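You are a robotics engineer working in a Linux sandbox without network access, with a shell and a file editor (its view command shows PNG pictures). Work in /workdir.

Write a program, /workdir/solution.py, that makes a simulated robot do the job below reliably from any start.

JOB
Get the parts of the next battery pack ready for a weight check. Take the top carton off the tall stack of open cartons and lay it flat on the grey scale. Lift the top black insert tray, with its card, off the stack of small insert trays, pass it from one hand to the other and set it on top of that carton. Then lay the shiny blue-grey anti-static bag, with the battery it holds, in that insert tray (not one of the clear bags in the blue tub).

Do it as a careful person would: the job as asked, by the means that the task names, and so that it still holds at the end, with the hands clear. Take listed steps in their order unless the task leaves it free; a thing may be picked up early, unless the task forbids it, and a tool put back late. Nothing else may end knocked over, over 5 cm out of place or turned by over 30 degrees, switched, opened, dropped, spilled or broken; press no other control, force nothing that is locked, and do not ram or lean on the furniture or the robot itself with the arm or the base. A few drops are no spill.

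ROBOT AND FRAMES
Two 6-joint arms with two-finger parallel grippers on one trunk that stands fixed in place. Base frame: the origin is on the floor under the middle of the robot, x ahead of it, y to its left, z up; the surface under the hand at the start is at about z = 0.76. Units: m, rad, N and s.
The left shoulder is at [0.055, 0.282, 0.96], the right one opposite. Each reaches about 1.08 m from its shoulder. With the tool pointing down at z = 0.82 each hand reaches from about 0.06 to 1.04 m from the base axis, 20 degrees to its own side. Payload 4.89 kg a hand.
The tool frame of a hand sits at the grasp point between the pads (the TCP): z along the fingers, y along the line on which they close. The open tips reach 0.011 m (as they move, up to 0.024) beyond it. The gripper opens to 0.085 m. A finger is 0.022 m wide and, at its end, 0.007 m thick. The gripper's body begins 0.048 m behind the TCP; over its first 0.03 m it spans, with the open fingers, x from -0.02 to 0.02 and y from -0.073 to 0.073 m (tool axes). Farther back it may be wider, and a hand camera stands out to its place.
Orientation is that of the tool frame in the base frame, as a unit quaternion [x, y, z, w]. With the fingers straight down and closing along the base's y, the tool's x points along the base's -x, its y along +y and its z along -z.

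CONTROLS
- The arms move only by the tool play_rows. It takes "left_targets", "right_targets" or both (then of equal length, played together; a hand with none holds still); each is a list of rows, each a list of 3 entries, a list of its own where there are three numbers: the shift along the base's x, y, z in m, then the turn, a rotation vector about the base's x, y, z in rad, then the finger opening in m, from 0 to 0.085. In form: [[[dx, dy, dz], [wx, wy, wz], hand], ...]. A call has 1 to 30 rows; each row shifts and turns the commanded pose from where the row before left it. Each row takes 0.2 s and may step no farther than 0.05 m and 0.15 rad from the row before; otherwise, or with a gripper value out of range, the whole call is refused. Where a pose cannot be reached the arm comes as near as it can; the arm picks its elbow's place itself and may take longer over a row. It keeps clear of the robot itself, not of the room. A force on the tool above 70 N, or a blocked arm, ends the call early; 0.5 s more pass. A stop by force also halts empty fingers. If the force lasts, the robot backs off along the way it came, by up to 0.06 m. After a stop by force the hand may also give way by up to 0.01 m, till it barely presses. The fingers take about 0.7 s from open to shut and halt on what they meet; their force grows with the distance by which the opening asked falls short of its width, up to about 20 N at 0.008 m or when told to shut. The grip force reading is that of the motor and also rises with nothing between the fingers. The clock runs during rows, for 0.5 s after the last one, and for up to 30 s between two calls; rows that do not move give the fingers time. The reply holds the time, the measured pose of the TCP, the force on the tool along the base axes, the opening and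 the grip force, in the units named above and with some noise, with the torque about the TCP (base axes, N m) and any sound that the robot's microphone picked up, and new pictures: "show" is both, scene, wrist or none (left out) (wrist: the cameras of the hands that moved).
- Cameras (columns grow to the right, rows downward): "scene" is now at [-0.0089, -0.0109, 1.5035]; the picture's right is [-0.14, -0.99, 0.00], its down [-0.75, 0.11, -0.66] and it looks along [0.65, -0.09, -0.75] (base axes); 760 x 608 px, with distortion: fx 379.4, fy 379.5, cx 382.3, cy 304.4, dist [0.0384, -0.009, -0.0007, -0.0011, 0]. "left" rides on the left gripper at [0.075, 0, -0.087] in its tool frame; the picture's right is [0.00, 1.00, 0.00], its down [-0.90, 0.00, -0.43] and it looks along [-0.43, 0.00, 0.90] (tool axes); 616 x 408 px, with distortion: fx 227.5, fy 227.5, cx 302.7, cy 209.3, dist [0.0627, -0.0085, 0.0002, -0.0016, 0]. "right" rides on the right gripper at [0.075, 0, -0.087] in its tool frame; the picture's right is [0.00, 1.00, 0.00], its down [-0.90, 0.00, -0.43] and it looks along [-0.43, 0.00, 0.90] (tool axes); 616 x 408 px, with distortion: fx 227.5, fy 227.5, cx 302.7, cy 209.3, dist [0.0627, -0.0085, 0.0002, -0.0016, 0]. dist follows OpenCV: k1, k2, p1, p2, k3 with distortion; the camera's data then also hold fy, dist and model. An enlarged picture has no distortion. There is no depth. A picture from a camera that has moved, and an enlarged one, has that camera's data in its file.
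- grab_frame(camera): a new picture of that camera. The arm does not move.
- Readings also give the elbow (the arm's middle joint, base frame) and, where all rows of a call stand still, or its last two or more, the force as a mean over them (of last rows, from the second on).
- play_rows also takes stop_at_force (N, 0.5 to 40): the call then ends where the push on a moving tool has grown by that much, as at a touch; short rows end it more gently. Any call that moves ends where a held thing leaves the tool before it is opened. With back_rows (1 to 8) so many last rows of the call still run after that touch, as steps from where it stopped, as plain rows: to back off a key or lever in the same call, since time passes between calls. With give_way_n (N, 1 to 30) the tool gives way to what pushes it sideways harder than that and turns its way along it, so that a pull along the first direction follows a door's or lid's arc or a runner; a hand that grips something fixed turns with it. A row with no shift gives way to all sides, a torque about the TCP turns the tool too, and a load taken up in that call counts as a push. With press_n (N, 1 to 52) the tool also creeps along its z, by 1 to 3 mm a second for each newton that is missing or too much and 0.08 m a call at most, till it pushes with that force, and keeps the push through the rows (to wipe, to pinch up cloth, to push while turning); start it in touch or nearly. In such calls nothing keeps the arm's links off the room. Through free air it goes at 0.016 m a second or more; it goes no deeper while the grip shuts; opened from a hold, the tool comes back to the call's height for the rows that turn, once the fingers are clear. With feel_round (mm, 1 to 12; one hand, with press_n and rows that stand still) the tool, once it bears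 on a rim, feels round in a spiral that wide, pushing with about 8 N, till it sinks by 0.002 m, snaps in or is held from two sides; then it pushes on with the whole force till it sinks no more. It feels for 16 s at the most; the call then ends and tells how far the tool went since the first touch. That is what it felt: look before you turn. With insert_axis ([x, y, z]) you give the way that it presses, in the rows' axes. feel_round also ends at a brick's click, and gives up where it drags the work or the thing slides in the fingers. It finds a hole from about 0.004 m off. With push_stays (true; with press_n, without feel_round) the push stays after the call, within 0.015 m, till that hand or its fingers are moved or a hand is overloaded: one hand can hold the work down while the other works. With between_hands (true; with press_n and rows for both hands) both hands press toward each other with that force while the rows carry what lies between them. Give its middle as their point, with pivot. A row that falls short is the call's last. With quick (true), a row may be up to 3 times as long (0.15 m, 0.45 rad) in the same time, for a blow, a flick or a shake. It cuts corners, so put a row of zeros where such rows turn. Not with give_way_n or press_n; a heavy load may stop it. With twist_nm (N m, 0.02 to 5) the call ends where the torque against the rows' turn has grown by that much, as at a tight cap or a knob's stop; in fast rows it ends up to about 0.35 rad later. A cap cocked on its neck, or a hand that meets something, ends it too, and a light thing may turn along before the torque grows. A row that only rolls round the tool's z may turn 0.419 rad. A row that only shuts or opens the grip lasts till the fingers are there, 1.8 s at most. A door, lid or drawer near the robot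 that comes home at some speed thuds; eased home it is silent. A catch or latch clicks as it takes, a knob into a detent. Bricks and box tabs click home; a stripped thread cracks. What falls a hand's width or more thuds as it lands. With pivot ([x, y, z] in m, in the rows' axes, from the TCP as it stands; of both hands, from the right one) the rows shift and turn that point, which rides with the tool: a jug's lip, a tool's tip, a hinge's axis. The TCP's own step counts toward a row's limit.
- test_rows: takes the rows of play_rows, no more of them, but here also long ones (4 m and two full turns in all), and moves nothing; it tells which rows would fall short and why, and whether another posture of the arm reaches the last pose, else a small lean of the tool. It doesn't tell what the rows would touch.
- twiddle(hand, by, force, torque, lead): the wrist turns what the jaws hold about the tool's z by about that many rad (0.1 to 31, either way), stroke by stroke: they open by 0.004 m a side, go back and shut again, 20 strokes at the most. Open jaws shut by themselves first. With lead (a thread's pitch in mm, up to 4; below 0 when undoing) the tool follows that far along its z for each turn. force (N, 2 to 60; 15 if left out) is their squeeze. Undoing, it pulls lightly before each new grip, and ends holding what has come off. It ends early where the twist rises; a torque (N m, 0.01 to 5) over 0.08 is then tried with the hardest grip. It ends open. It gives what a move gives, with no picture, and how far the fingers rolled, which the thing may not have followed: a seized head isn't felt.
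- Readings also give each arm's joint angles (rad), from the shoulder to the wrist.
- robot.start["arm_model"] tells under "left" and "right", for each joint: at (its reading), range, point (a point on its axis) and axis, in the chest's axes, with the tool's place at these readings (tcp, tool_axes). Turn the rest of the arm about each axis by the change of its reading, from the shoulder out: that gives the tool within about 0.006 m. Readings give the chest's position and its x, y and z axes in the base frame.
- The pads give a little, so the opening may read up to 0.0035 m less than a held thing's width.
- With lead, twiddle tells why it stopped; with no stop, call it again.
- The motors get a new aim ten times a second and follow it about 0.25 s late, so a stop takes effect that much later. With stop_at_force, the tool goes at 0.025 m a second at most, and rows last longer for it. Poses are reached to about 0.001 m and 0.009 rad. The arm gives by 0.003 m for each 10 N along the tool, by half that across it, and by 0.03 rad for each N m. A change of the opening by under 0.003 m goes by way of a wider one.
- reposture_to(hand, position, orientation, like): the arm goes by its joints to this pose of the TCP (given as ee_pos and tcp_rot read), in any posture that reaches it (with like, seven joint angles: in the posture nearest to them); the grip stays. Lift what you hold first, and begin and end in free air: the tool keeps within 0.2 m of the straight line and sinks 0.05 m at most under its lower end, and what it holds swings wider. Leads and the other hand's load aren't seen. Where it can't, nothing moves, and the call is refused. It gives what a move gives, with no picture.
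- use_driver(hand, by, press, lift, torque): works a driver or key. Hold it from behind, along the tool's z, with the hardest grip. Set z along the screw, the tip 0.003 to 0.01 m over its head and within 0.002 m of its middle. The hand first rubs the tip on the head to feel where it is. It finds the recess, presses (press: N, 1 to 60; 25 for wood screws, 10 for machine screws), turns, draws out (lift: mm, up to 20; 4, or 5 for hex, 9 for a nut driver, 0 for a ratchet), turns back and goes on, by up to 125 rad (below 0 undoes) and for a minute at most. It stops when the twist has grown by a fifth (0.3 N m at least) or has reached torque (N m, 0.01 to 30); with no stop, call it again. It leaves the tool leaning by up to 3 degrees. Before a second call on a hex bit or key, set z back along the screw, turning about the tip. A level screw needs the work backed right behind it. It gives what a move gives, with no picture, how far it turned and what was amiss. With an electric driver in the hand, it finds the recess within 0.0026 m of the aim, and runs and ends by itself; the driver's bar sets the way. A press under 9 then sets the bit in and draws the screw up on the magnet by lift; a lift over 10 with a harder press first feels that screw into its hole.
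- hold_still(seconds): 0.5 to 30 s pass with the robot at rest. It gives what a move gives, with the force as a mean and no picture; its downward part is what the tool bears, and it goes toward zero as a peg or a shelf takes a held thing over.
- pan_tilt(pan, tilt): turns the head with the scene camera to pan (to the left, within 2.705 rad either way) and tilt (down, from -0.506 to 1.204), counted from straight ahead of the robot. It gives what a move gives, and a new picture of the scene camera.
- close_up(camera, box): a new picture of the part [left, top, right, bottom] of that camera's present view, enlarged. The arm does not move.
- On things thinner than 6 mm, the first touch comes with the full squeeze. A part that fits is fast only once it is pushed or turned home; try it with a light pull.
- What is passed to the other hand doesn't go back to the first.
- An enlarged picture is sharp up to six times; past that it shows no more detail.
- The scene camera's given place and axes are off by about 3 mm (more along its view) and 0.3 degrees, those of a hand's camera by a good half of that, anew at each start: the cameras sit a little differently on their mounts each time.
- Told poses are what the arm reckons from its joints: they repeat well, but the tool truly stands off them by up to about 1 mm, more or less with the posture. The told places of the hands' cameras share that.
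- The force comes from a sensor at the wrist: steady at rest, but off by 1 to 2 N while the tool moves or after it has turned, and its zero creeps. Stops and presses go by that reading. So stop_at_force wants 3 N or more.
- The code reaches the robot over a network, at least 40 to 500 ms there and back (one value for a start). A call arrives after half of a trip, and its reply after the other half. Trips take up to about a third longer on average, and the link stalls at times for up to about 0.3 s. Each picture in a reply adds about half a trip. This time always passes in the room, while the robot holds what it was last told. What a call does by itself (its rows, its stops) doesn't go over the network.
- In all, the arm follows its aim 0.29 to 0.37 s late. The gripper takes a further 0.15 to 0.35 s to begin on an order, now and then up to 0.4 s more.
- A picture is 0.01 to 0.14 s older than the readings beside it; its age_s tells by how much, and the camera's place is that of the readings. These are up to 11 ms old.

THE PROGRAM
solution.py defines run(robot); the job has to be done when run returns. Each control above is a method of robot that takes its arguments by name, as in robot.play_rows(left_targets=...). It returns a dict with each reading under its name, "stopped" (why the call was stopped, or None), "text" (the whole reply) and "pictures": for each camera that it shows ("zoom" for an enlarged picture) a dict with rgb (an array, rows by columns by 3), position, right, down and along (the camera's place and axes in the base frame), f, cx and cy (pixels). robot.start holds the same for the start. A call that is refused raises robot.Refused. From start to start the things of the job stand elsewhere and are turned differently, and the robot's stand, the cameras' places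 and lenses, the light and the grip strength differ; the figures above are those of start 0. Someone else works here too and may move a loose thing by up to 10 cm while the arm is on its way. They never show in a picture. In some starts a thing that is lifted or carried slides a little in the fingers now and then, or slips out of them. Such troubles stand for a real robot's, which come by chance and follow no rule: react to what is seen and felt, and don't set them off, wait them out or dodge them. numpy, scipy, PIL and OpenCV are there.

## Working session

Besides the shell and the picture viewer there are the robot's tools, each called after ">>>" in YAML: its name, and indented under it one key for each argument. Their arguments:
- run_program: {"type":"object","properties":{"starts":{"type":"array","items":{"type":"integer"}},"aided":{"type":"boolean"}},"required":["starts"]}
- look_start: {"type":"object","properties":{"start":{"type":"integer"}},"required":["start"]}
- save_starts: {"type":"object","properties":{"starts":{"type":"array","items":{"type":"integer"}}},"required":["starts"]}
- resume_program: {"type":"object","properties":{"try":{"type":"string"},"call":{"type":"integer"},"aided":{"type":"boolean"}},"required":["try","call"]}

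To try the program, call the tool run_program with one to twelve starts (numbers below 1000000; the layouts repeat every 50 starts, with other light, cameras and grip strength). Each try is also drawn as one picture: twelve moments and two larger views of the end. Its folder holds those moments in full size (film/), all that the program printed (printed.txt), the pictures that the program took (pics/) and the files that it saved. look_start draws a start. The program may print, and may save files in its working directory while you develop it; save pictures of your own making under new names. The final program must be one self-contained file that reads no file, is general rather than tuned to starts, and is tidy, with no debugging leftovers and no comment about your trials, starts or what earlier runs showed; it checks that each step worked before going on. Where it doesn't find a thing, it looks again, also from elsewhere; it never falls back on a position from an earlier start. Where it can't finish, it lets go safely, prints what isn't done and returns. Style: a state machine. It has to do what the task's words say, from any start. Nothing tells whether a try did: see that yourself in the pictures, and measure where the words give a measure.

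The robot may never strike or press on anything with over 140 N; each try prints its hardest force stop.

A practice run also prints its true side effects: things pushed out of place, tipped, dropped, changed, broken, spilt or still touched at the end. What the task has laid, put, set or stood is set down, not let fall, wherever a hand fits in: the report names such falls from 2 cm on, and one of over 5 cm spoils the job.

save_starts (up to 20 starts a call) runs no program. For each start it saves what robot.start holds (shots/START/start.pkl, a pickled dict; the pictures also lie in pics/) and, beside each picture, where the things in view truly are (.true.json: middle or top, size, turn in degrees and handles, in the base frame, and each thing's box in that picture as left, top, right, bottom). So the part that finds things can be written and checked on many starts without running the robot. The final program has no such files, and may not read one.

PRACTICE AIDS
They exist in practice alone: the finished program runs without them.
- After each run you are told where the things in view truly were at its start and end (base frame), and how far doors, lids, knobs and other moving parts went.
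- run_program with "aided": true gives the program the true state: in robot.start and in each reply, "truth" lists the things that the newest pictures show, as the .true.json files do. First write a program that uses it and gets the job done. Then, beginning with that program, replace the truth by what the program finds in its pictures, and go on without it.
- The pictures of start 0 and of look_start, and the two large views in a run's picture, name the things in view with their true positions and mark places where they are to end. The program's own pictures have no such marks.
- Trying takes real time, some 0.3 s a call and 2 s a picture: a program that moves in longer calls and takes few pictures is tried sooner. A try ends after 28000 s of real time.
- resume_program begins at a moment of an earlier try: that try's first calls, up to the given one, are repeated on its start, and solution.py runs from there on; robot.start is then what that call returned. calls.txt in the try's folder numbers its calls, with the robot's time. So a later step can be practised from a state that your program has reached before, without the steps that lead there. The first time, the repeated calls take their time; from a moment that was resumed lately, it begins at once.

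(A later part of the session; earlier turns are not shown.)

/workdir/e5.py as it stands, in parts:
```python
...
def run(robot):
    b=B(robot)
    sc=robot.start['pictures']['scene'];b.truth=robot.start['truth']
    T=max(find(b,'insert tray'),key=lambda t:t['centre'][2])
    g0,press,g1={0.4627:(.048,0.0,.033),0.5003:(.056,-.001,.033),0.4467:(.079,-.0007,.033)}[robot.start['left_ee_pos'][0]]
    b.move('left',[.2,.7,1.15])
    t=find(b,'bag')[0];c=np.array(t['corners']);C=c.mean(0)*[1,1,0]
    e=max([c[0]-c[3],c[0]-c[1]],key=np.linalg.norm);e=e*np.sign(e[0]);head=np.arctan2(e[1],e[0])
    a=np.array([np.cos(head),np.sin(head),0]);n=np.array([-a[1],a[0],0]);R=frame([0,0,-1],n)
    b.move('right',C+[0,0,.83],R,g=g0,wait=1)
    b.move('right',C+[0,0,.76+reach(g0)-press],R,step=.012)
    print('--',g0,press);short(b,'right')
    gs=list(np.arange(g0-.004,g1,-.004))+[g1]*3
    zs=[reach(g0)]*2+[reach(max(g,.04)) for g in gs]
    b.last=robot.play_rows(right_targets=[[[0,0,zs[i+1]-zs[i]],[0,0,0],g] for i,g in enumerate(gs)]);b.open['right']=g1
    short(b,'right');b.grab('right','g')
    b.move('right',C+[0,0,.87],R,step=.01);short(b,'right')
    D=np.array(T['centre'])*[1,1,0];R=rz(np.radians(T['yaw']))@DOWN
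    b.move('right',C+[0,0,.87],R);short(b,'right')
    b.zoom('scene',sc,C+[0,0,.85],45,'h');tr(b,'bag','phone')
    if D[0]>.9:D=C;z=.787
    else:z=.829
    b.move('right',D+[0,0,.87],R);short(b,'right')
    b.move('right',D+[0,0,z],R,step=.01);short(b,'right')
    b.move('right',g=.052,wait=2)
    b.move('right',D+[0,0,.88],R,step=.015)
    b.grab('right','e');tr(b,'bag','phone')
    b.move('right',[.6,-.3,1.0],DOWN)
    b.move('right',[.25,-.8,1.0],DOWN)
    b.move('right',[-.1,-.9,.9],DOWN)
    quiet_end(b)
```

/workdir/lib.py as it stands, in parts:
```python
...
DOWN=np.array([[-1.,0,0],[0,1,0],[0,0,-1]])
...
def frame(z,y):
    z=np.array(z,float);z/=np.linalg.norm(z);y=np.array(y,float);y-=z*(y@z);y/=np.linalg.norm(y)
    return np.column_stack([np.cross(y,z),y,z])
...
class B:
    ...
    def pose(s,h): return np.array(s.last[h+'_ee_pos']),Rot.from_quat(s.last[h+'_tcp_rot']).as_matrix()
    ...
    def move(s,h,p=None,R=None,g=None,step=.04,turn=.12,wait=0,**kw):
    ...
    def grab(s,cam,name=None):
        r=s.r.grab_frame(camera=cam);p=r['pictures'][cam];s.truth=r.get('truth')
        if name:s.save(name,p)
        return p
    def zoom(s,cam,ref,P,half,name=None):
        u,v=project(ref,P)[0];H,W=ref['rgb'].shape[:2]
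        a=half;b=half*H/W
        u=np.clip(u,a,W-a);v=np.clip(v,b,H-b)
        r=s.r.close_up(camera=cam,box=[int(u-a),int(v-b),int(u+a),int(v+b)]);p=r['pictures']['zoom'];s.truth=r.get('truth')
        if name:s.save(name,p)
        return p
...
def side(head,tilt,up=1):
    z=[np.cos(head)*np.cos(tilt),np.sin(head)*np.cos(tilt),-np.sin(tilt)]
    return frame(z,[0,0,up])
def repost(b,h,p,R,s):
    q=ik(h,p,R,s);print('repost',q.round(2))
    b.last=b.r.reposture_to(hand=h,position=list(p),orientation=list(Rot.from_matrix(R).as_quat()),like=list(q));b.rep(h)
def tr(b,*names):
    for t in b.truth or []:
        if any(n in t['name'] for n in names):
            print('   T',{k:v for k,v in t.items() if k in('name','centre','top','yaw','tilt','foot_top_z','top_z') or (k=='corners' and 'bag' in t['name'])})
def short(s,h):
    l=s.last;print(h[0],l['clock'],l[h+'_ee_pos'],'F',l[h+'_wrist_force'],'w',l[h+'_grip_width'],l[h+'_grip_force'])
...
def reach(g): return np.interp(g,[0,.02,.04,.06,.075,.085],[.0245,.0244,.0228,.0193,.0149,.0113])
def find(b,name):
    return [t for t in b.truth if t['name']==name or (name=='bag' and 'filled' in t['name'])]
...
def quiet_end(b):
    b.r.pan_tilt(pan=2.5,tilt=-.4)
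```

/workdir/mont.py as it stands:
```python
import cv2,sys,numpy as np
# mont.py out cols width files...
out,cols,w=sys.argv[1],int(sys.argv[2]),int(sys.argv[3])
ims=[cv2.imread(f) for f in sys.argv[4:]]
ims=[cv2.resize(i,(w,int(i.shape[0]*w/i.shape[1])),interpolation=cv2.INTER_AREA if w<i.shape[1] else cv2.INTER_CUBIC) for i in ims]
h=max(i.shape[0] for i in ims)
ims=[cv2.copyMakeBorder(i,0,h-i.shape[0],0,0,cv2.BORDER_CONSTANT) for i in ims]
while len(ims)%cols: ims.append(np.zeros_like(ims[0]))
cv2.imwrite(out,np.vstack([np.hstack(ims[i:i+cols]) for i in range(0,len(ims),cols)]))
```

>>> run_program:
  starts: [21,26,28]
  aided: true

```text
start 21: the program ran to its end; ended at 43 s after 17 calls; force stops 0; side effects: none; picture: runs/008_start21/film.png
truly, at the start (base frame, m): battery carton middle [0.76, 0.202, 0.954], turned -90.0 degrees; check scale middle [0.383, -0.404, 0.769], turned 105.0 degrees; insert tray middle [0.877, -0.207, 0.807], turned -94.0 degrees; front filled anti-static bag middle [0.716, -0.069, 0.764]; insert top [0.877, -0.205, 0.803], turned -94.0 degrees; check scale tare button middle [0.429, -0.338, 0.779], slid to -0.0 (shut 0.0, open 0.002); adhesive strip middle [0.741, -0.242, 0.762], its own corners [[0.713, -0.226, 0.762], [0.712, -0.256, 0.762], [0.768, -0.258, 0.762], [0.769, -0.228, 0.762]], 100% lying open; insert tray middle [0.753, -0.215, 0.767], turned -98.0 degrees; phone battery middle [0.762, -0.489, 0.821], turned 142.0 degrees; phone battery middle [0.79, -0.47, 0.825], turned -134.0 degrees; warranty card middle [0.756, -0.208, 0.763], its own corners [[0.783, -0.168, 0.763], [0.72, -0.176, 0.763], [0.73, -0.248, 0.763], [0.793, -0.239, 0.763]], 100% lying open; short battery middle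 [0.798, -0.454, 0.821], turned -126.0 degrees; phone battery middle [0.763, -0.49, 0.816], turned 145.0 degrees; short battery middle [0.801, -0.455, 0.816], turned -126.0 degrees; phone battery middle [0.763, -0.491, 0.812], turned 146.0 degrees; short battery middle [0.795, -0.453, 0.807], turned -120.0 degrees
truly, at the end (base frame, m): battery carton middle [0.76, 0.202, 0.954], turned -90.0 degrees; check scale middle [0.383, -0.404, 0.769], turned 105.0 degrees; insert tray middle [0.877, -0.207, 0.807], turned -94.0 degrees; front filled anti-static bag middle [0.716, -0.069, 0.768]; insert top [0.877, -0.205, 0.803], turned -94.0 degrees
truly, parts that move: check scale tare button slides from 0 (shut) to 2 (open) mm: -0 at the start, -0 to -0 on the way, -0 at the end; dust flap turns from 0 (shut) to 150 (open) degrees: 79 at the start, 79 to 79 on the way, 79 at the end; dust flap turns from 0 (shut) to 150 (open) degrees: 79.5 at the start, 79.5 to 79.5 on the way, 79.5 at the end; dust flap turns from 0 (shut) to 150 (open) degrees: 75.8 at the start, 75.8 to 75.8 on the way, 75.8 at the end

start 26: the program ran to its end; ended at 38 s after 17 calls; force stops 0; side effects: none; picture: runs/008_start26/film.png
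truly, at the start (base frame, m): battery carton middle [0.81, 0.252, 0.954], turned -90.0 degrees; check scale middle [0.427, -0.383, 0.769], turned -38.0 degrees; insert tray middle [0.927, -0.157, 0.807], turned -94.0 degrees; front filled anti-static bag middle [0.766, -0.019, 0.764]; insert top [0.927, -0.155, 0.803], turned -94.0 degrees; phone battery middle [0.812, -0.439, 0.821], turned 142.0 degrees; phone battery middle [0.84, -0.42, 0.825], turned -134.0 degrees; short battery middle [0.849, -0.404, 0.821], turned -126.0 degrees; phone battery middle [0.813, -0.44, 0.816], turned 145.0 degrees; adhesive strip middle [0.791, -0.192, 0.762], its own corners [[0.764, -0.176, 0.762], [0.762, -0.206, 0.762], [0.818, -0.208, 0.762], [0.819, -0.178, 0.762]], 100% lying open; phone battery middle [0.813, -0.441, 0.812], turned 146.0 degrees; short battery middle [0.851, -0.405, 0.816], turned -126.0 degrees; phone battery middle [0.81, -0.443, 0.807], turned 150.0 degrees; short battery middle [0.845, -0.403, 0.807], turned -120.0 degrees; short battery middle [0.853, -0.406, 0.812], turned -125.0 degrees; insert tray middle [0.803, -0.165, 0.767], turned -98.0 degrees
truly, at the end (base frame, m): battery carton middle [0.81, 0.252, 0.954], turned -90.0 degrees; check scale middle [0.427, -0.383, 0.769], turned -38.0 degrees; insert tray middle [0.927, -0.157, 0.807], turned -94.0 degrees; front filled anti-static bag middle [0.767, -0.02, 0.765]; insert top [0.927, -0.155, 0.803], turned -94.0 degrees
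truly, parts that move: dust flap turns from 0 (shut) to 150 (open) degrees: 79 at the start, 79 to 79 on the way, 79 at the end; dust flap turns from 0 (shut) to 150 (open) degrees: 79.5 at the start, 79.5 to 79.5 on the way, 79.5 at the end; dust flap turns from 0 (shut) to 150 (open) degrees: 75.8 at the start, 75.8 to 75.8 on the way, 75.8 at the end; check scale tare button slides from 0 (shut) to 2 (open) mm: -0 at the start, -0 to -0 on the way, -0 at the end

start 28: the program ran to its end; ended at 43 s after 17 calls; force stops 0; side effects: none; picture: runs/008_start28/film.png
truly, at the start (base frame, m): battery carton middle [0.76, 0.252, 0.954], turned -90.0 degrees; check scale middle [0.512, -0.237, 0.769], turned -21.0 degrees; insert tray middle [0.877, -0.157, 0.807], turned -94.0 degrees; front filled anti-static bag middle [0.716, -0.019, 0.764]; insert top [0.877, -0.155, 0.803], turned -94.0 degrees; check scale tare button middle [0.538, -0.314, 0.779], slid to -0.0 (shut 0.0, open 0.002); phone battery middle [0.762, -0.439, 0.821], turned 142.0 degrees; phone battery middle [0.79, -0.42, 0.825], turned -134.0 degrees; short battery middle [0.799, -0.404, 0.821], turned -126.0 degrees; phone battery middle [0.763, -0.44, 0.816], turned 145.0 degrees; phone battery middle [0.763, -0.441, 0.812], turned 146.0 degrees; short battery middle [0.801, -0.405, 0.816], turned -126.0 degrees; phone battery middle [0.76, -0.443, 0.807], turned 150.0 degrees; adhesive strip middle [0.741, -0.192, 0.762], its own corners [[0.714, -0.176, 0.762], [0.712, -0.206, 0.762], [0.768, -0.208, 0.762], [0.769, -0.178, 0.762]], 100% lying open; short battery middle [0.795, -0.403, 0.807], turned -120.0 degrees; short battery middle [0.803, -0.406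, 0.812], turned -125.0 degrees
truly, at the end (base frame, m): battery carton middle [0.76, 0.252, 0.954], turned -90.0 degrees; check scale middle [0.512, -0.237, 0.769], turned -21.0 degrees; insert tray middle [0.877, -0.157, 0.807], turned -94.0 degrees; front filled anti-static bag middle [0.716, -0.02, 0.768]; insert top [0.877, -0.155, 0.803], turned -94.0 degrees
truly, parts that move: check scale tare button slides from 0 (shut) to 2 (open) mm: -0 at the start, -0 to -0 on the way, -0 at the end; dust flap turns from 0 (shut) to 150 (open) degrees: 79 at the start, 79 to 79 on the way, 79 at the end; dust flap turns from 0 (shut) to 150 (open) degrees: 79.5 at the start, 79.5 to 79.5 on the way, 79.5 at the end; dust flap turns from 0 (shut) to 150 (open) degrees: 90.6 at the start, 90.6 to 90.6 on the way, 90.6 at the end; dust flap turns from 0 (shut) to 150 (open) degrees: 75.8 at the start, 75.8 to 75.8 on the way, 75.8 at the end
```

```bash
cd /workdir/runs; for s in 21 26 28; do head -5 008_start$s/log.txt | cut -c1-120; done; python3 ../mont.py ../v/m.png 3 500 008_start{21,26,28}/g.png 008_start{21,26,28}/h.png
```

```text
-- 0.048 0.0
r 9.8 [0.7188, -0.0686, 0.7831] F [-1.1, -0.3, 4.6] w 0.0483 0.9
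r 12.4 [0.7189, -0.0684, 0.7865] F [-1.4, -0.4, 7.3] w 0.0343 5.9
STOP stopped in row 4 (right hand): the held thing left the tool; the commanded pose is now the measured one
r 14.9 [0.7186, -0.0694, 0.7979] F [0.6, -0.1, -0.1] w 0.0324 0.0
-- 0.056 -0.001
r 8.3 [0.7685, -0.0195, 0.7815] F [0.1, -0.2, 1.4] w 0.0564 0.1
r 11.7 [0.7692, -0.019, 0.7882] F [-1.4, 0.1, 7.8] w 0.0353 8.0
STOP stopped in row 4 (right hand): the held thing left the tool; the commanded pose is now the measured one
r 13.1 [0.7683, -0.0198, 0.7992] F [-0.7, 0.2, 0.3] w 0.0331 0.0
-- 0.079 -0.0007
r 9.1 [0.7187, -0.0193, 0.7793] F [-1.5, -0.5, 10.5] w 0.0808 4.2
r 14.5 [0.719, -0.0189, 0.7876] F [0.7, -0.8, 7.2] w 0.0368 10.5
STOP stopped in row 4 (right hand): the held thing left the tool; the commanded pose is now the measured one
r 16.1 [0.7182, -0.0192, 0.7991] F [0.6, -0.1, -0.3] w 0.0308 0.0
```

View /workdir/v/m.png

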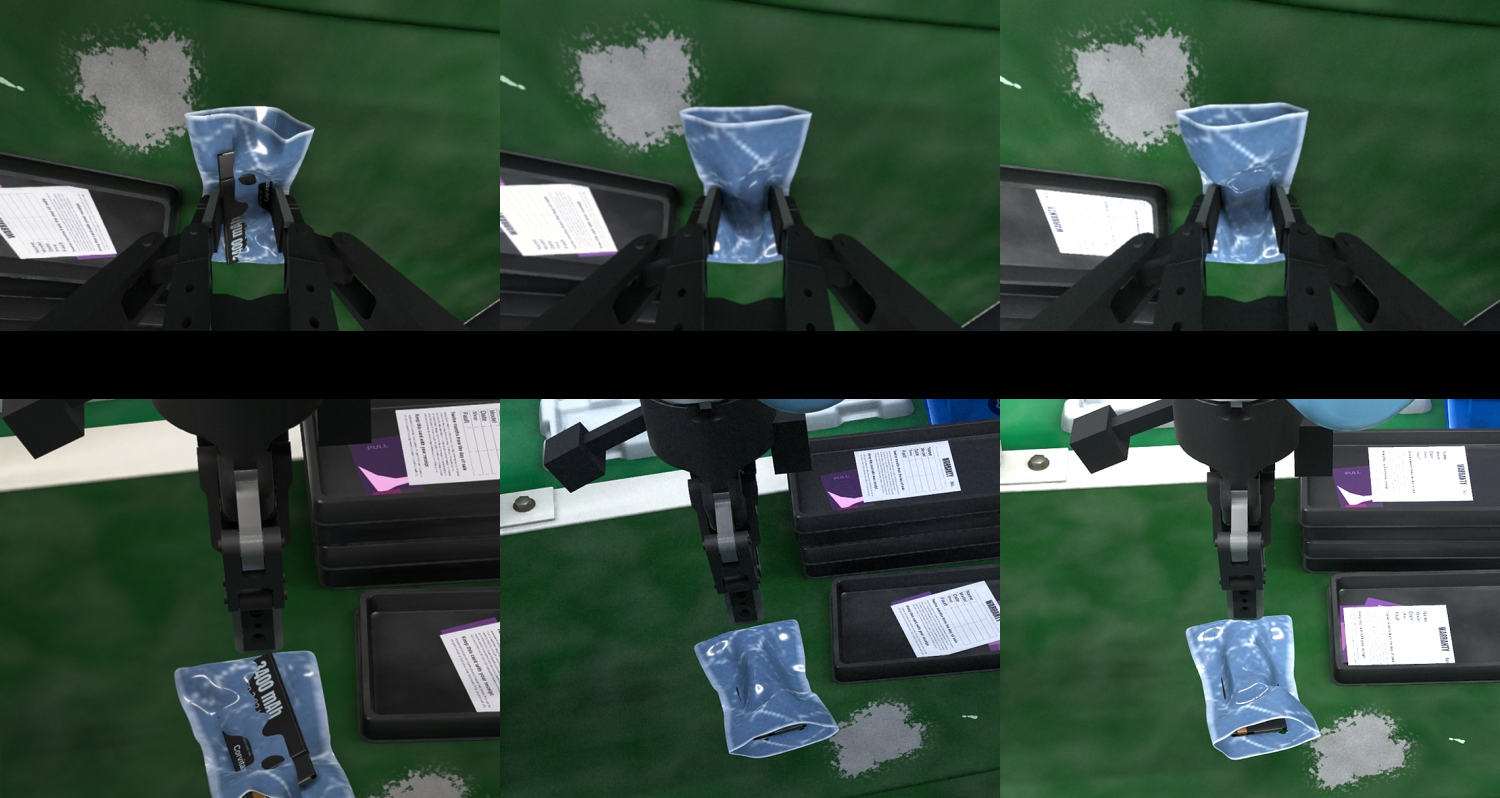

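```bash
cd /workdir && python3 - <<'E'
s=open('e5.py').read()
s=s.replace("{0.4627:(.048,0.0,.033),0.5003:(.056,-.001,.033),0.4467:(.079,-.0007,.033)}","{0.4627:(.084,0.001,.030),0.5003:(.084,0.0,.030),0.4467:(.084,0.001,.02)}")
s=s.replace("R=frame([0,0,-1],n)\n","R=frame([0,0,-1],n);C=C-a*.022\n")
s=s.replace("    if D[0]>.9","    D=D+R[:,0]*.022\n    if D[0]>.9")
s=s.replace("    b.move('right',[.25,-.8,1.0],DOWN)\n    b.move('right',[-.1,-.9,.9],DOWN)\n","    b.move('right',[.6,-.3,1.1],frame([1,0,1],[0,1,0]))\n")
open('e5.py','w').write(s)
E
cat lib.py e5.py > solution.py
```

```text
(no output)
```

>>> run_program:
  starts: [21,26,28]
  aided: true

```text
start 21: the program ran to its end; ended at 44 s after 16 calls; force stops 0; side effects: bagged battery tipped; bagged battery was pushed out of place; picture: runs/009_start21/film.png
truly, at the start (base frame, m): battery carton middle [0.76, 0.202, 0.954], turned -90.0 degrees; check scale middle [0.383, -0.404, 0.769], turned 105.0 degrees; insert tray middle [0.877, -0.207, 0.807], turned -94.0 degrees; front filled anti-static bag middle [0.716, -0.069, 0.764]; insert top [0.877, -0.205, 0.803], turned -94.0 degrees; check scale tare button middle [0.429, -0.338, 0.779], slid to -0.0 (shut 0.0, open 0.002); adhesive strip middle [0.741, -0.242, 0.762], its own corners [[0.713, -0.226, 0.762], [0.712, -0.256, 0.762], [0.768, -0.258, 0.762], [0.769, -0.228, 0.762]], 100% lying open; insert tray middle [0.753, -0.215, 0.767], turned -98.0 degrees; phone battery middle [0.762, -0.489, 0.821], turned 142.0 degrees; phone battery middle [0.79, -0.47, 0.825], turned -134.0 degrees; warranty card middle [0.756, -0.208, 0.763], its own corners [[0.783, -0.168, 0.763], [0.72, -0.176, 0.763], [0.73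, -0.248, 0.763], [0.793, -0.239, 0.763]], 100% lying open; short battery middle [0.798, -0.454, 0.821], turned -126.0 degrees; phone battery middle [0.763, -0.49, 0.816], turned 145.0 degrees; short battery middle [0.801, -0.455, 0.816], turned -126.0 degrees; phone battery middle [0.763, -0.491, 0.812], turned 146.0 degrees; short battery middle [0.795, -0.453, 0.807], turned -120.0 degrees
truly, at the end (base frame, m): battery carton middle [0.76, 0.202, 0.954], turned -90.0 degrees; check scale middle [0.383, -0.404, 0.769], turned 105.0 degrees; insert tray middle [0.877, -0.207, 0.807], turned -94.0 degrees; front filled anti-static bag middle [0.783, -0.093, 0.777]; insert top [0.877, -0.205, 0.803], turned -94.0 degrees; check scale tare button middle [0.429, -0.338, 0.779], slid to -0.0 (shut 0.0, open 0.002); adhesive strip middle [0.741, -0.242, 0.762], its own corners [[0.713, -0.226, 0.762], [0.712, -0.256, 0.762], [0.768, -0.258, 0.762], [0.769, -0.228, 0.762]], 100% lying open; insert tray middle [0.753, -0.215, 0.767], turned -98.0 degrees; phone battery middle [0.79, -0.47, 0.825], turned -134.0 degrees; phone battery middle [0.762, -0.489, 0.821], turned 142.0 degrees; short battery middle [0.798, -0.454, 0.821], turned -126.0 degrees; warranty card middle [0.756, -0.208, 0.763], its own corners [[0.783, -0.168, 0.763], [0.72, -0.176, 0.763], [0.73, -0.248, 0.763], [0.793, -0.239, 0.763]], 100% lying open; phone battery middle [0.763, -0.49, 0.816], turned 145.0 degrees; short battery middle [0.801, -0.455, 0.816], turned -126.0 degrees; short battery middle [0.795, -0.453, 0.807], turned -120.0 degrees; phone battery middle [0.763, -0.491, 0.812], turned 146.0 degrees
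truly, parts that move: check scale tare button slides from 0 (shut) to 2 (open) mm: -0 at the start, -0 to -0 on the way, -0 at the end; dust flap turns from 0 (shut) to 150 (open) degrees: 79 at the start, 79 to 79 on the way, 79 at the end; dust flap turns from 0 (shut) to 150 (open) degrees: 79.5 at the start, 79.5 to 79.5 on the way, 79.5 at the end; dust flap turns from 0 (shut) to 150 (open) degrees: 75.8 at the start, 75.8 to 75.8 on the way, 75.8 at the end; dust flap turns from 0 (shut) to 150 (open) degrees: 86 at the start, 86 to 86 on the way, 86 at the end

start 26: the program ran to its end; ended at 39 s after 16 calls; force stops 0; side effects: bagged battery was pushed out of place; picture: runs/009_start26/film.png
truly, at the start (base frame, m): battery carton middle [0.81, 0.252, 0.954], turned -90.0 degrees; check scale middle [0.427, -0.383, 0.769], turned -38.0 degrees; insert tray middle [0.927, -0.157, 0.807], turned -94.0 degrees; front filled anti-static bag middle [0.766, -0.019, 0.764]; insert top [0.927, -0.155, 0.803], turned -94.0 degrees; phone battery middle [0.812, -0.439, 0.821], turned 142.0 degrees; phone battery middle [0.84, -0.42, 0.825], turned -134.0 degrees; short battery middle [0.849, -0.404, 0.821], turned -126.0 degrees; phone battery middle [0.813, -0.44, 0.816], turned 145.0 degrees; adhesive strip middle [0.791, -0.192, 0.762], its own corners [[0.764, -0.176, 0.762], [0.762, -0.206, 0.762], [0.818, -0.208, 0.762], [0.819, -0.178, 0.762]], 100% lying open; phone battery middle [0.813, -0.441, 0.812], turned 146.0 degrees; short battery middle [0.851, -0.405, 0.816], turned -126.0 degrees; phone battery middle [0.81, -0.443, 0.807], turned 150.0 degrees; short battery middle [0.845, -0.403, 0.807], turned -120.0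 degrees; short battery middle [0.853, -0.406, 0.812], turned -125.0 degrees; insert tray middle [0.803, -0.165, 0.767], turned -98.0 degrees
truly, at the end (base frame, m): battery carton middle [0.81, 0.252, 0.954], turned -90.0 degrees; check scale middle [0.427, -0.383, 0.769], turned -38.0 degrees; insert tray middle [0.927, -0.157, 0.807], turned -94.0 degrees; front filled anti-static bag middle [0.746, -0.041, 0.774]; insert top [0.927, -0.155, 0.803], turned -94.0 degrees; phone battery middle [0.812, -0.439, 0.821], turned 142.0 degrees; phone battery middle [0.813, -0.44, 0.816], turned 145.0 degrees; phone battery middle [0.84, -0.42, 0.825], turned -134.0 degrees; phone battery middle [0.813, -0.441, 0.812], turned 146.0 degrees; phone battery middle [0.81, -0.443, 0.807], turned 150.0 degrees; short battery middle [0.849, -0.404, 0.821], turned -126.0 degrees; short battery middle [0.851, -0.405, 0.816], turned -126.0 degrees; phone battery middle [0.813, -0.444, 0.803], turned 151.0 degrees; short battery middle [0.845, -0.403, 0.807], turned -120.0 degrees; phone battery middle [0.813, -0.444, 0.798], turned 152.0 degrees; short battery middle [0.853, -0.406, 0.812], turned -125.0 degrees
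truly, parts that move: dust flap turns from 0 (shut) to 150 (open) degrees: 79 at the start, 79 to 79 on the way, 79 at the end; dust flap turns from 0 (shut) to 150 (open) degrees: 79.5 at the start, 79.5 to 79.5 on the way, 79.5 at the end; dust flap turns from 0 (shut) to 150 (open) degrees: 75.8 at the start, 75.8 to 75.8 on the way, 75.8 at the end; check scale tare button slides from 0 (shut) to 2 (open) mm: -0 at the start, -0 to -0 on the way, -0 at the end

start 28: the program ran to its end; ended at 40 s after 16 calls; force stops 0; side effects: bagged battery was pushed out of place; picture: runs/009_start28/film.png
truly, at the start (base frame, m): battery carton middle [0.76, 0.252, 0.954], turned -90.0 degrees; check scale middle [0.512, -0.237, 0.769], turned -21.0 degrees; insert tray middle [0.877, -0.157, 0.807], turned -94.0 degrees; front filled anti-static bag middle [0.716, -0.019, 0.764]; insert top [0.877, -0.155, 0.803], turned -94.0 degrees; check scale tare button middle [0.538, -0.314, 0.779], slid to -0.0 (shut 0.0, open 0.002); phone battery middle [0.762, -0.439, 0.821], turned 142.0 degrees; phone battery middle [0.79, -0.42, 0.825], turned -134.0 degrees; short battery middle [0.799, -0.404, 0.821], turned -126.0 degrees; phone battery middle [0.763, -0.44, 0.816], turned 145.0 degrees; phone battery middle [0.763, -0.441, 0.812], turned 146.0 degrees; short battery middle [0.801, -0.405, 0.816], turned -126.0 degrees; phone battery middle [0.76, -0.443, 0.807], turned 150.0 degrees; adhesive strip middle [0.741, -0.192, 0.762], its own corners [[0.714, -0.176, 0.762], [0.712, -0.206, 0.762], [0.768, -0.208, 0.762], [0.769, -0.178, 0.762]], 100% lying open; short battery middle [0.795, -0.403, 0.807], turned -120.0 degrees; short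 battery middle [0.803, -0.406, 0.812], turned -125.0 degrees
truly, at the end (base frame, m): battery carton middle [0.76, 0.252, 0.954], turned -90.0 degrees; check scale middle [0.512, -0.237, 0.769], turned -21.0 degrees; insert tray middle [0.877, -0.157, 0.807], turned -94.0 degrees; front filled anti-static bag middle [0.875, -0.155, 0.813]; insert top [0.877, -0.155, 0.803], turned -94.0 degrees; check scale tare button middle [0.538, -0.314, 0.779], slid to -0.0 (shut 0.0, open 0.002); phone battery middle [0.762, -0.439, 0.821], turned 142.0 degrees; phone battery middle [0.79, -0.42, 0.825], turned -134.0 degrees; phone battery middle [0.763, -0.44, 0.816], turned 145.0 degrees; short battery middle [0.799, -0.404, 0.821], turned -126.0 degrees; phone battery middle [0.763, -0.441, 0.812], turned 146.0 degrees; short battery middle [0.801, -0.405, 0.816], turned -126.0 degrees; phone battery middle [0.76, -0.443, 0.807], turned 150.0 degrees; short battery middle [0.795, -0.403, 0.807], turned -120.0 degrees; short battery middle [0.803, -0.406, 0.812], turned -125.0 degrees; short battery middle [0.797, -0.405, 0.803], turned -119.0 degrees
truly, parts that move: check scale tare button slides from 0 (shut) to 2 (open) mm: -0 at the start, -0 to -0 on the way, -0 at the end; dust flap turns from 0 (shut) to 150 (open) degrees: 79 at the start, 79 to 79 on the way, 79 at the end; dust flap turns from 0 (shut) to 150 (open) degrees: 79.5 at the start, 79.5 to 79.5 on the way, 79.5 at the end; dust flap turns from 0 (shut) to 150 (open) degrees: 90.6 at the start, 90.6 to 90.6 on the way, 90.6 at the end; dust flap turns from 0 (shut) to 150 (open) degrees: 75.8 at the start, 75.8 to 75.8 on the way, 75.8 at the end; dust flap turns from 0 (shut) to 150 (open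) degrees: 86 at the start, 86 to 86 on the way, 86 at the end
```

```bash
cd /workdir/runs; for s in 21 26 28; do head -9 009_start$s/log.txt | cut -c1-220; done; python3 ../mont.py ../v/m.png 3 500 009_start{21,26,28}/g.png 009_start{21,26,28}/h.png 009_start{21,26,28}/e.png
```

```text
-- 0.084 0.001
r 9.6 [0.6962, -0.0714, 0.771] F [0.3, -0.4, -0.1] w 0.0853 0.0
r 15.2 [0.6963, -0.0713, 0.7837] F [-0.4, -0.7, 3.8] w 0.0297 1.6
r 18.8 [0.6963, -0.0716, 0.8687] F [0.5, -0.4, -0.8] w 0.0292 0.1
STOP stopped in row 14 (right hand): the held thing left the tool; the commanded pose is now the measured one
r 22.5 [0.696, -0.0716, 0.8694] F [1.3, 1.8, 2.2] w 0.0332 0.1
   T {'name': 'front filled anti-static bag', 'centre': [0.704, -0.069, 0.817], 'corners': [[0.731, -0.042, 0.76], [0.683, -0.033, 0.869], [0.691, -0.092, 0.806], [0.713, -0.112, 0.762]], 'top_z': 0.878}
r 25.4 [0.8778, -0.1852, 0.8701] F [1.7, 2.2, 2.9] w 0.0305 0.1
r 27.5 [0.8788, -0.1855, 0.829] F [1.0, 2.2, 3.3] w 0.0305 0.1
-- 0.084 0.0
r 8.1 [0.7468, -0.021, 0.7712] F [0.1, -0.6, 0.3] w 0.0852 0.0
r 13.5 [0.7466, -0.0213, 0.7827] F [-0.7, -0.8, -0.4] w 0.0379 31.7
r 16.2 [0.7452, -0.0212, 0.8698] F [-0.4, 0.4, -1.1] w 0.0379 30.9
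r 20.5 [0.7465, -0.0214, 0.8701] F [-1.5, 3.8, -2.3] w 0.0367 24.1
   T {'name': 'front filled anti-static bag', 'centre': [0.745, -0.041, 0.857], 'corners': [[0.769, 0.014, 0.848], [0.734, 0.021, 0.864], [0.704, -0.097, 0.846], [0.779, -0.103, 0.852]], 'top_z': 0.878}
   T {'name': 'phone battery', 'centre': [0.744, -0.05, 0.858], 'yaw': 85.0, 'tilt': 6, 'foot_top_z': [0.851, 0.865]}
r 21.6 [0.7465, -0.0214, 0.87] F [-2.2, 3.9, -1.9] w 0.0367 24.0
r 24.4 [0.7468, -0.0211, 0.7874] F [-2.4, 4.0, 0.3] w 0.0367 23.9
-- 0.084 0.001
r 8.9 [0.6959, -0.0215, 0.7708] F [-0.2, -1.2, 2.0] w 0.0852 0.9
r 14.6 [0.6968, -0.0214, 0.7827] F [0.2, -0.2, 2.1] w 0.038 28.4
r 17.5 [0.6956, -0.0215, 0.8687] F [0.4, 0.0, -0.7] w 0.038 27.8
r 21.4 [0.6954, -0.0211, 0.8709] F [-3.0, 3.7, -0.3] w 0.0364 27.9
   T {'name': 'front filled anti-static bag', 'centre': [0.693, -0.041, 0.859], 'corners': [[0.715, 0.017, 0.869], [0.684, 0.021, 0.857], [0.648, -0.095, 0.85], [0.723, -0.106, 0.853]], 'top_z': 0.882}
   T {'name': 'phone battery', 'centre': [0.692, -0.051, 0.86], 'yaw': 85.0, 'tilt': 8, 'foot_top_z': [0.851, 0.868]}
r 23.7 [0.8784, -0.1359, 0.869] F [-2.9, 4.0, -0.2] w 0.0364 27.7
r 25.5 [0.8784, -0.1348, 0.8293] F [-3.1, 4.1, 0.4] w 0.0364 27.8
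```

View /workdir/v/m.png

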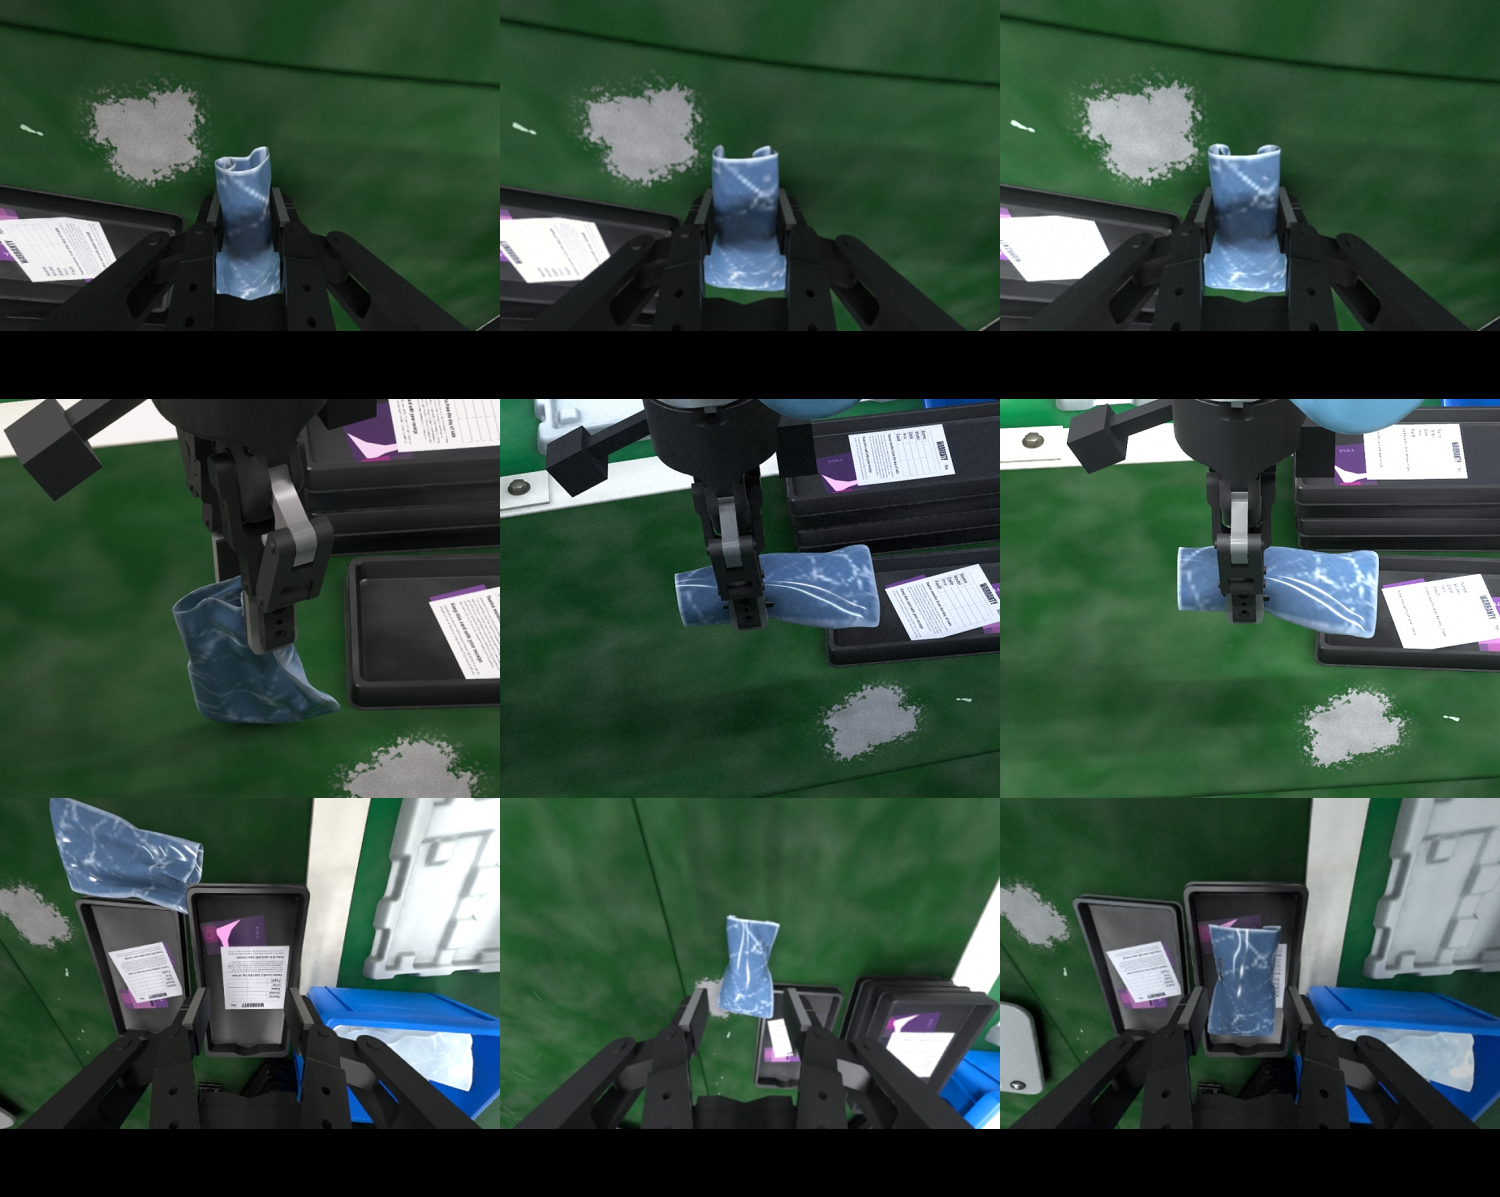

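```bash
cd /workdir && cat > e6.py <<'E'
B.rep=lambda s,h:None
def run(robot):
    b=B(robot)
    sc=robot.start['pictures']['scene'];b.truth=robot.start['truth']
    mode={0.4627:'arch',0.4467:'taco'}[robot.start['left_ee_pos'][0]]
    t=find(b,'bag')[0];C=np.array(t['centre'])
    repost(b,'left',C+[-.17,.06,.12],side(-.1,.5,-1),-1)
    b.move('left',C+[-.12,.06,.055],side(-.1,.5,-1),g=0)
    lp=b.grab('left')
    for k in range(3):
        t=find(b,'bag')[0];c=np.array(t['corners']);C=c.mean(0)*[1,1,0]
        e=max([c[0]-c[3],c[0]-c[1]],key=np.linalg.norm);e=e*np.sign(e[0]);head=np.arctan2(e[1],e[0])
        if k:head=np.radians(6)
        a=np.array([np.cos(head),np.sin(head),0]);n=np.array([-a[1],a[0],0]);R=frame([0,0,-1],n);C=C-a*.022
        b.move('right',C+[0,0,.95 if k==0 else .83],R,g=.085,wait=1)
        b.move('right',C+[0,0,.7725],R,step=.02)
        if mode=='arch':prof=[(.074,-.001),(.066,-.002),(.056,-.002),(.046,-.001),(.03,0)]
        else:prof=[(.074,-.001),(.074,.005),(.068,.010),(.056,.015),(.046,.016),(.046,-.001),(.03,0)]
        for i,(g,dz) in enumerate(prof):
            z=.76+reach(max(g,.04))+dz
            z0=b.pose('right')[0][2] if i==0 else zp
            zp=z
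            rows=[[[0,0,0],[0,0,0],g],[[0,0,(z-z0)/2],[0,0,0],g],[[0,0,(z-z0)/2],[0,0,0],g]]
            if mode=='taco' and i:rows=rows[1:]+rows[:1]
            b.last=robot.play_rows(right_targets=rows);b.open['right']=g
            short(b,'right')
            if k==0 or i==len(prof)-1:b.zoom('left',lp,C+[-.02,0,.775],75,'k%d_%d'%(k,i))
        b.move('right',C+[0,0,.783],R,g=.085,wait=2)
        b.move('right',C+[0,0,.83],R)
        b.zoom('left',lp,C+[-.02,0,.775],75,'k%d_9'%k);tr(b,'bag')
    b.move('right',[.6,-.3,1.1],frame([1,0,1],[0,1,0]))
    b.move('left',[.5,.3,1.1],side(0,-.7,-1))
    quiet_end(b)
E
cat lib.py e6.py > solution.py
```

```text
(no output)
```

>>> run_program:
  starts: [21,28]
  aided: true

```text
start 21: the program ran to its end; ended at 80 s after 43 calls; force stops 0; side effects: none; picture: runs/010_start21/film.png
truly, at the start (base frame, m): battery carton middle [0.76, 0.202, 0.954], turned -90.0 degrees; check scale middle [0.383, -0.404, 0.769], turned 105.0 degrees; insert tray middle [0.877, -0.207, 0.807], turned -94.0 degrees; front filled anti-static bag middle [0.716, -0.069, 0.764]; insert top [0.877, -0.205, 0.803], turned -94.0 degrees; check scale tare button middle [0.429, -0.338, 0.779], slid to -0.0 (shut 0.0, open 0.002); adhesive strip middle [0.741, -0.242, 0.762], its own corners [[0.713, -0.226, 0.762], [0.712, -0.256, 0.762], [0.768, -0.258, 0.762], [0.769, -0.228, 0.762]], 100% lying open; insert tray middle [0.753, -0.215, 0.767], turned -98.0 degrees; phone battery middle [0.762, -0.489, 0.821], turned 142.0 degrees; phone battery middle [0.79, -0.47, 0.825], turned -134.0 degrees; warranty card middle [0.756, -0.208, 0.763], its own corners [[0.783, -0.168, 0.763], [0.72, -0.176, 0.763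], [0.73, -0.248, 0.763], [0.793, -0.239, 0.763]], 100% lying open; short battery middle [0.798, -0.454, 0.821], turned -126.0 degrees; phone battery middle [0.763, -0.49, 0.816], turned 145.0 degrees; short battery middle [0.801, -0.455, 0.816], turned -126.0 degrees; phone battery middle [0.763, -0.491, 0.812], turned 146.0 degrees; short battery middle [0.795, -0.453, 0.807], turned -120.0 degrees
truly, at the end (base frame, m): battery carton middle [0.76, 0.202, 0.954], turned -90.0 degrees; insert tray middle [0.877, -0.207, 0.807], turned -94.0 degrees; front filled anti-static bag middle [0.717, -0.07, 0.771]; insert top [0.877, -0.205, 0.803], turned -94.0 degrees; insert tray middle [0.753, -0.215, 0.767], turned -98.0 degrees; warranty card middle [0.756, -0.208, 0.763], its own corners [[0.783, -0.168, 0.763], [0.72, -0.176, 0.763], [0.73, -0.248, 0.763], [0.793, -0.239, 0.763]], 100% lying open; adhesive strip middle [0.762, -0.188, 0.762], its own corners [[0.732, -0.178, 0.762], [0.737, -0.208, 0.762], [0.792, -0.198, 0.762], [0.787, -0.169, 0.762]], 100% lying open; battery carton middle [0.79, 0.225, 0.934], turned -88.0 degrees; phone battery middle [0.729, -0.069, 0.767], turned -174.0 degrees; battery carton middle [0.785, 0.209, 0.913], turned -90.0 degrees; insert tray middle [0.876, -0.208, 0.794], turned -95.0 degrees; battery carton middle [0.788, 0.22, 0.893], turned -97.0 degrees; insert tray middle [0.873, -0.208, 0.78], turned -94.0 degrees; insert tray middle [0.872, -0.21, 0.767], turned -95.0 degrees; battery carton middle [0.792, 0.224, 0.872], turned -101.0 degrees; battery carton middle [0.787, 0.23, 0.852], turned -105.0 degrees
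truly, parts that move: check scale tare button slides from 0 (shut) to 2 (open) mm: -0 at the start, -0 to -0 on the way, -0 at the end; dust flap turns from 0 (shut) to 150 (open) degrees: 77.2 at the start, 77.2 to 79 on the way, 79 at the end

start 28: the program ran to its end; ended at 75 s after 51 calls; force stops 0; side effects: none; picture: runs/010_start28/film.png
truly, at the start (base frame, m): battery carton middle [0.76, 0.252, 0.954], turned -90.0 degrees; check scale middle [0.512, -0.237, 0.769], turned -21.0 degrees; insert tray middle [0.877, -0.157, 0.807], turned -94.0 degrees; front filled anti-static bag middle [0.716, -0.019, 0.764]; insert top [0.877, -0.155, 0.803], turned -94.0 degrees; check scale tare button middle [0.538, -0.314, 0.779], slid to -0.0 (shut 0.0, open 0.002); phone battery middle [0.762, -0.439, 0.821], turned 142.0 degrees; phone battery middle [0.79, -0.42, 0.825], turned -134.0 degrees; short battery middle [0.799, -0.404, 0.821], turned -126.0 degrees; phone battery middle [0.763, -0.44, 0.816], turned 145.0 degrees; phone battery middle [0.763, -0.441, 0.812], turned 146.0 degrees; short battery middle [0.801, -0.405, 0.816], turned -126.0 degrees; phone battery middle [0.76, -0.443, 0.807], turned 150.0 degrees; adhesive strip middle [0.741, -0.192, 0.762], its own corners [[0.714, -0.176, 0.762], [0.712, -0.206, 0.762], [0.768, -0.208, 0.762], [0.769, -0.178, 0.762]], 100% lying open; short battery middle [0.795, -0.403, 0.807], turned -120.0 degrees; short battery middle [0.803, -0.406, 0.812], turned -125.0 degrees
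truly, at the end (base frame, m): battery carton middle [0.76, 0.252, 0.954], turned -90.0 degrees; insert tray middle [0.877, -0.157, 0.807], turned -94.0 degrees; front filled anti-static bag middle [0.7, -0.001, 0.765]; insert top [0.877, -0.155, 0.803], turned -94.0 degrees; insert tray middle [0.753, -0.165, 0.767], turned -98.0 degrees; warranty card middle [0.756, -0.158, 0.763], its own corners [[0.783, -0.118, 0.763], [0.72, -0.126, 0.763], [0.73, -0.198, 0.763], [0.793, -0.189, 0.763]], 100% lying open; adhesive strip middle [0.762, -0.138, 0.762], its own corners [[0.732, -0.128, 0.762], [0.737, -0.158, 0.762], [0.792, -0.148, 0.762], [0.787, -0.119, 0.762]], 100% lying open; battery carton middle [0.79, 0.275, 0.934], turned -88.0 degrees; battery carton middle [0.785, 0.259, 0.913], turned -90.0 degrees; battery carton middle [0.788, 0.27, 0.893], turned -97.0 degrees; insert tray middle [0.876, -0.158, 0.794], turned -95.0 degrees; warranty card middle [0.885, -0.152, 0.803], its own corners [[0.919, -0.117, 0.803], [0.855, -0.114, 0.803], [0.851, -0.186, 0.803], [0.915, -0.189, 0.803]], 100% lying open; phone battery middle [0.708, 0.0, 0.772], turned 172.0 degrees; battery carton middle [0.792, 0.274, 0.872], turned -101.0 degrees; insert tray middle [0.873, -0.158, 0.78], turned -94.0 degrees; battery carton middle [0.787, 0.28, 0.852], turned -105.0 degrees
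truly, parts that move: check scale tare button slides from 0 (shut) to 2 (open) mm: -0 at the start, -0 to -0 on the way, -0 at the end; dust flap turns from 0 (shut) to 150 (open) degrees: 77.2 at the start, 77.2 to 79 on the way, 79 at the end
```

```bash
cd /workdir/runs; for s in 21 28; do cat 010_start$s/log.txt | sed 's/.*corners/c/' | cut -c1-150; done; python3 ../mont.py ../v/m.png 5 340 010_start{21,28}/k*.png
```

```text
repost [ 0.7   0.54  0.    1.69  0.08 -2.09 -1.25]
r 16.0 [0.696, -0.0714, 0.7751] F [0.7, 1.3, 0.1] w 0.0745 0.6
r 18.7 [0.6958, -0.0704, 0.7775] F [0.2, 1.9, 3.1] w 0.0651 3.4
r 21.4 [0.6959, -0.0711, 0.7797] F [-0.3, -0.8, 4.2] w 0.0564 3.8
r 24.1 [0.6958, -0.0704, 0.7815] F [0.5, 2.1, 2.2] w 0.0464 0.3
r 27.0 [0.6959, -0.0716, 0.7829] F [0.3, -0.1, -0.3] w 0.0381 37.0
c': [[0.782, -0.1, 0.764], [0.774, -0.024, 0.766], [0.656, -0.046, 0.766], [0.661, -0.108, 0.769]], 'top_z': 0.789}
r 36.6 [0.6965, -0.0707, 0.7749] F [0.3, 1.6, 2.2] w 0.0745 1.6
r 38.6 [0.6966, -0.0721, 0.7773] F [-0.7, -0.1, 2.4] w 0.0664 0.1
r 40.9 [0.6968, -0.0719, 0.7802] F [-0.8, -0.1, 4.7] w 0.0551 3.3
r 42.9 [0.6969, -0.0719, 0.7818] F [2.9, 0.0, 2.1] w 0.0451 0.1
r 45.4 [0.6971, -0.0718, 0.7827] F [0.8, -0.1, 0.2] w 0.0381 36.0
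c': [[0.782, -0.099, 0.764], [0.773, -0.024, 0.765], [0.656, -0.047, 0.767], [0.661, -0.109, 0.77]], 'top_z': 0.79}
r 55.5 [0.6963, -0.073, 0.775] F [0.0, -2.8, 2.0] w 0.0748 2.1
r 57.6 [0.6966, -0.0726, 0.7774] F [-0.2, -0.9, 4.5] w 0.0659 1.0
r 59.7 [0.6966, -0.0718, 0.7796] F [-0.6, -0.8, 4.0] w 0.0567 1.9
r 62.0 [0.6966, -0.072, 0.7821] F [1.1, 1.5, 2.6] w 0.0443 1.3
r 64.2 [0.6965, -0.0718, 0.7828] F [0.0, -0.4, 0.2] w 0.0381 37.6
c': [[0.782, -0.099, 0.763], [0.772, -0.023, 0.765], [0.656, -0.048, 0.768], [0.662, -0.11, 0.77]], 'top_z': 0.79}
repost [ 0.61  0.46  0.    1.83  0.15 -2.02 -1.31]
r 14.9 [0.6967, -0.0216, 0.7747] F [-0.2, -0.4, 2.2] w 0.0752 2.6
r 16.6 [0.6965, -0.0214, 0.7806] F [0.3, -0.2, -0.3] w 0.0744 0.1
r 19.0 [0.6965, -0.0214, 0.7874] F [0.6, -0.2, -0.7] w 0.0684 0.0
r 21.4 [0.6964, -0.0214, 0.7951] F [0.2, -0.1, -1.1] w 0.0564 0.0
r 23.1 [0.6964, -0.0212, 0.7978] F [0.4, -0.1, -0.6] w 0.0464 0.1
r 24.8 [0.6967, -0.0211, 0.7839] F [-0.4, -0.1, 6.7] w 0.0464 0.8
r 26.5 [0.6974, -0.0218, 0.788] F [0.3, -1.8, 10.2] w 0.0324 8.7
c': [[0.771, -0.05, 0.774], [0.773, 0.023, 0.768], [0.653, 0.025, 0.771], [0.651, -0.047, 0.77]], 'top_z': 0.777}
r 34.9 [0.6899, -0.0143, 0.7748] F [0.5, 1.6, 2.1] w 0.0748 0.3
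r 36.3 [0.6899, -0.0141, 0.7801] F [0.1, -0.5, -0.6] w 0.0744 0.1
r 37.8 [0.6897, -0.0141, 0.7865] F [0.3, 0.2, -0.5] w 0.0684 0.0
r 39.2 [0.6896, -0.014, 0.7951] F [0.6, -0.6, -0.3] w 0.0564 0.1
r 40.7 [0.6898, -0.0143, 0.7978] F [0.1, -0.3, -0.5] w 0.0464 0.1
r 42.1 [0.6901, -0.0141, 0.7828] F [-0.6, -0.6, 4.7] w 0.0464 1.2
r 44.3 [0.6908, -0.0138, 0.7851] F [0.2, 0.7, 4.3] w 0.0304 0.0
c': [[0.772, 0.022, 0.767], [0.651, 0.024, 0.768], [0.646, -0.036, 0.772], [0.766, -0.052, 0.77]], 'top_z': 0.78}
r 52.1 [0.6867, -0.0124, 0.7749] F [0.4, 0.2, 0.5] w 0.0744 0.0
r 53.5 [0.6867, -0.0127, 0.7805] F [0.5, -0.2, -0.3] w 0.0744 0.0
r 55.0 [0.6865, -0.0127, 0.7876] F [0.4, -0.3, -0.2] w 0.0684 0.1
r 56.5 [0.6867, -0.0127, 0.7954] F [0.4, -0.1, -0.6] w 0.0564 0.1
r 57.9 [0.6867, -0.0126, 0.7983] F [0.4, 0.0, -0.1] w 0.0464 0.0
r 59.4 [0.6869, -0.0123, 0.7832] F [-0.6, 0.1, 4.6] w 0.0468 1.0
r 60.8 [0.6872, -0.0119, 0.7852] F [-0.2, 1.5, 3.1] w 0.03 2.7
c': [[0.769, 0.022, 0.767], [0.65, 0.04, 0.769], [0.636, -0.014, 0.767], [0.753, -0.051, 0.767]], 'top_z': 0.779}
```

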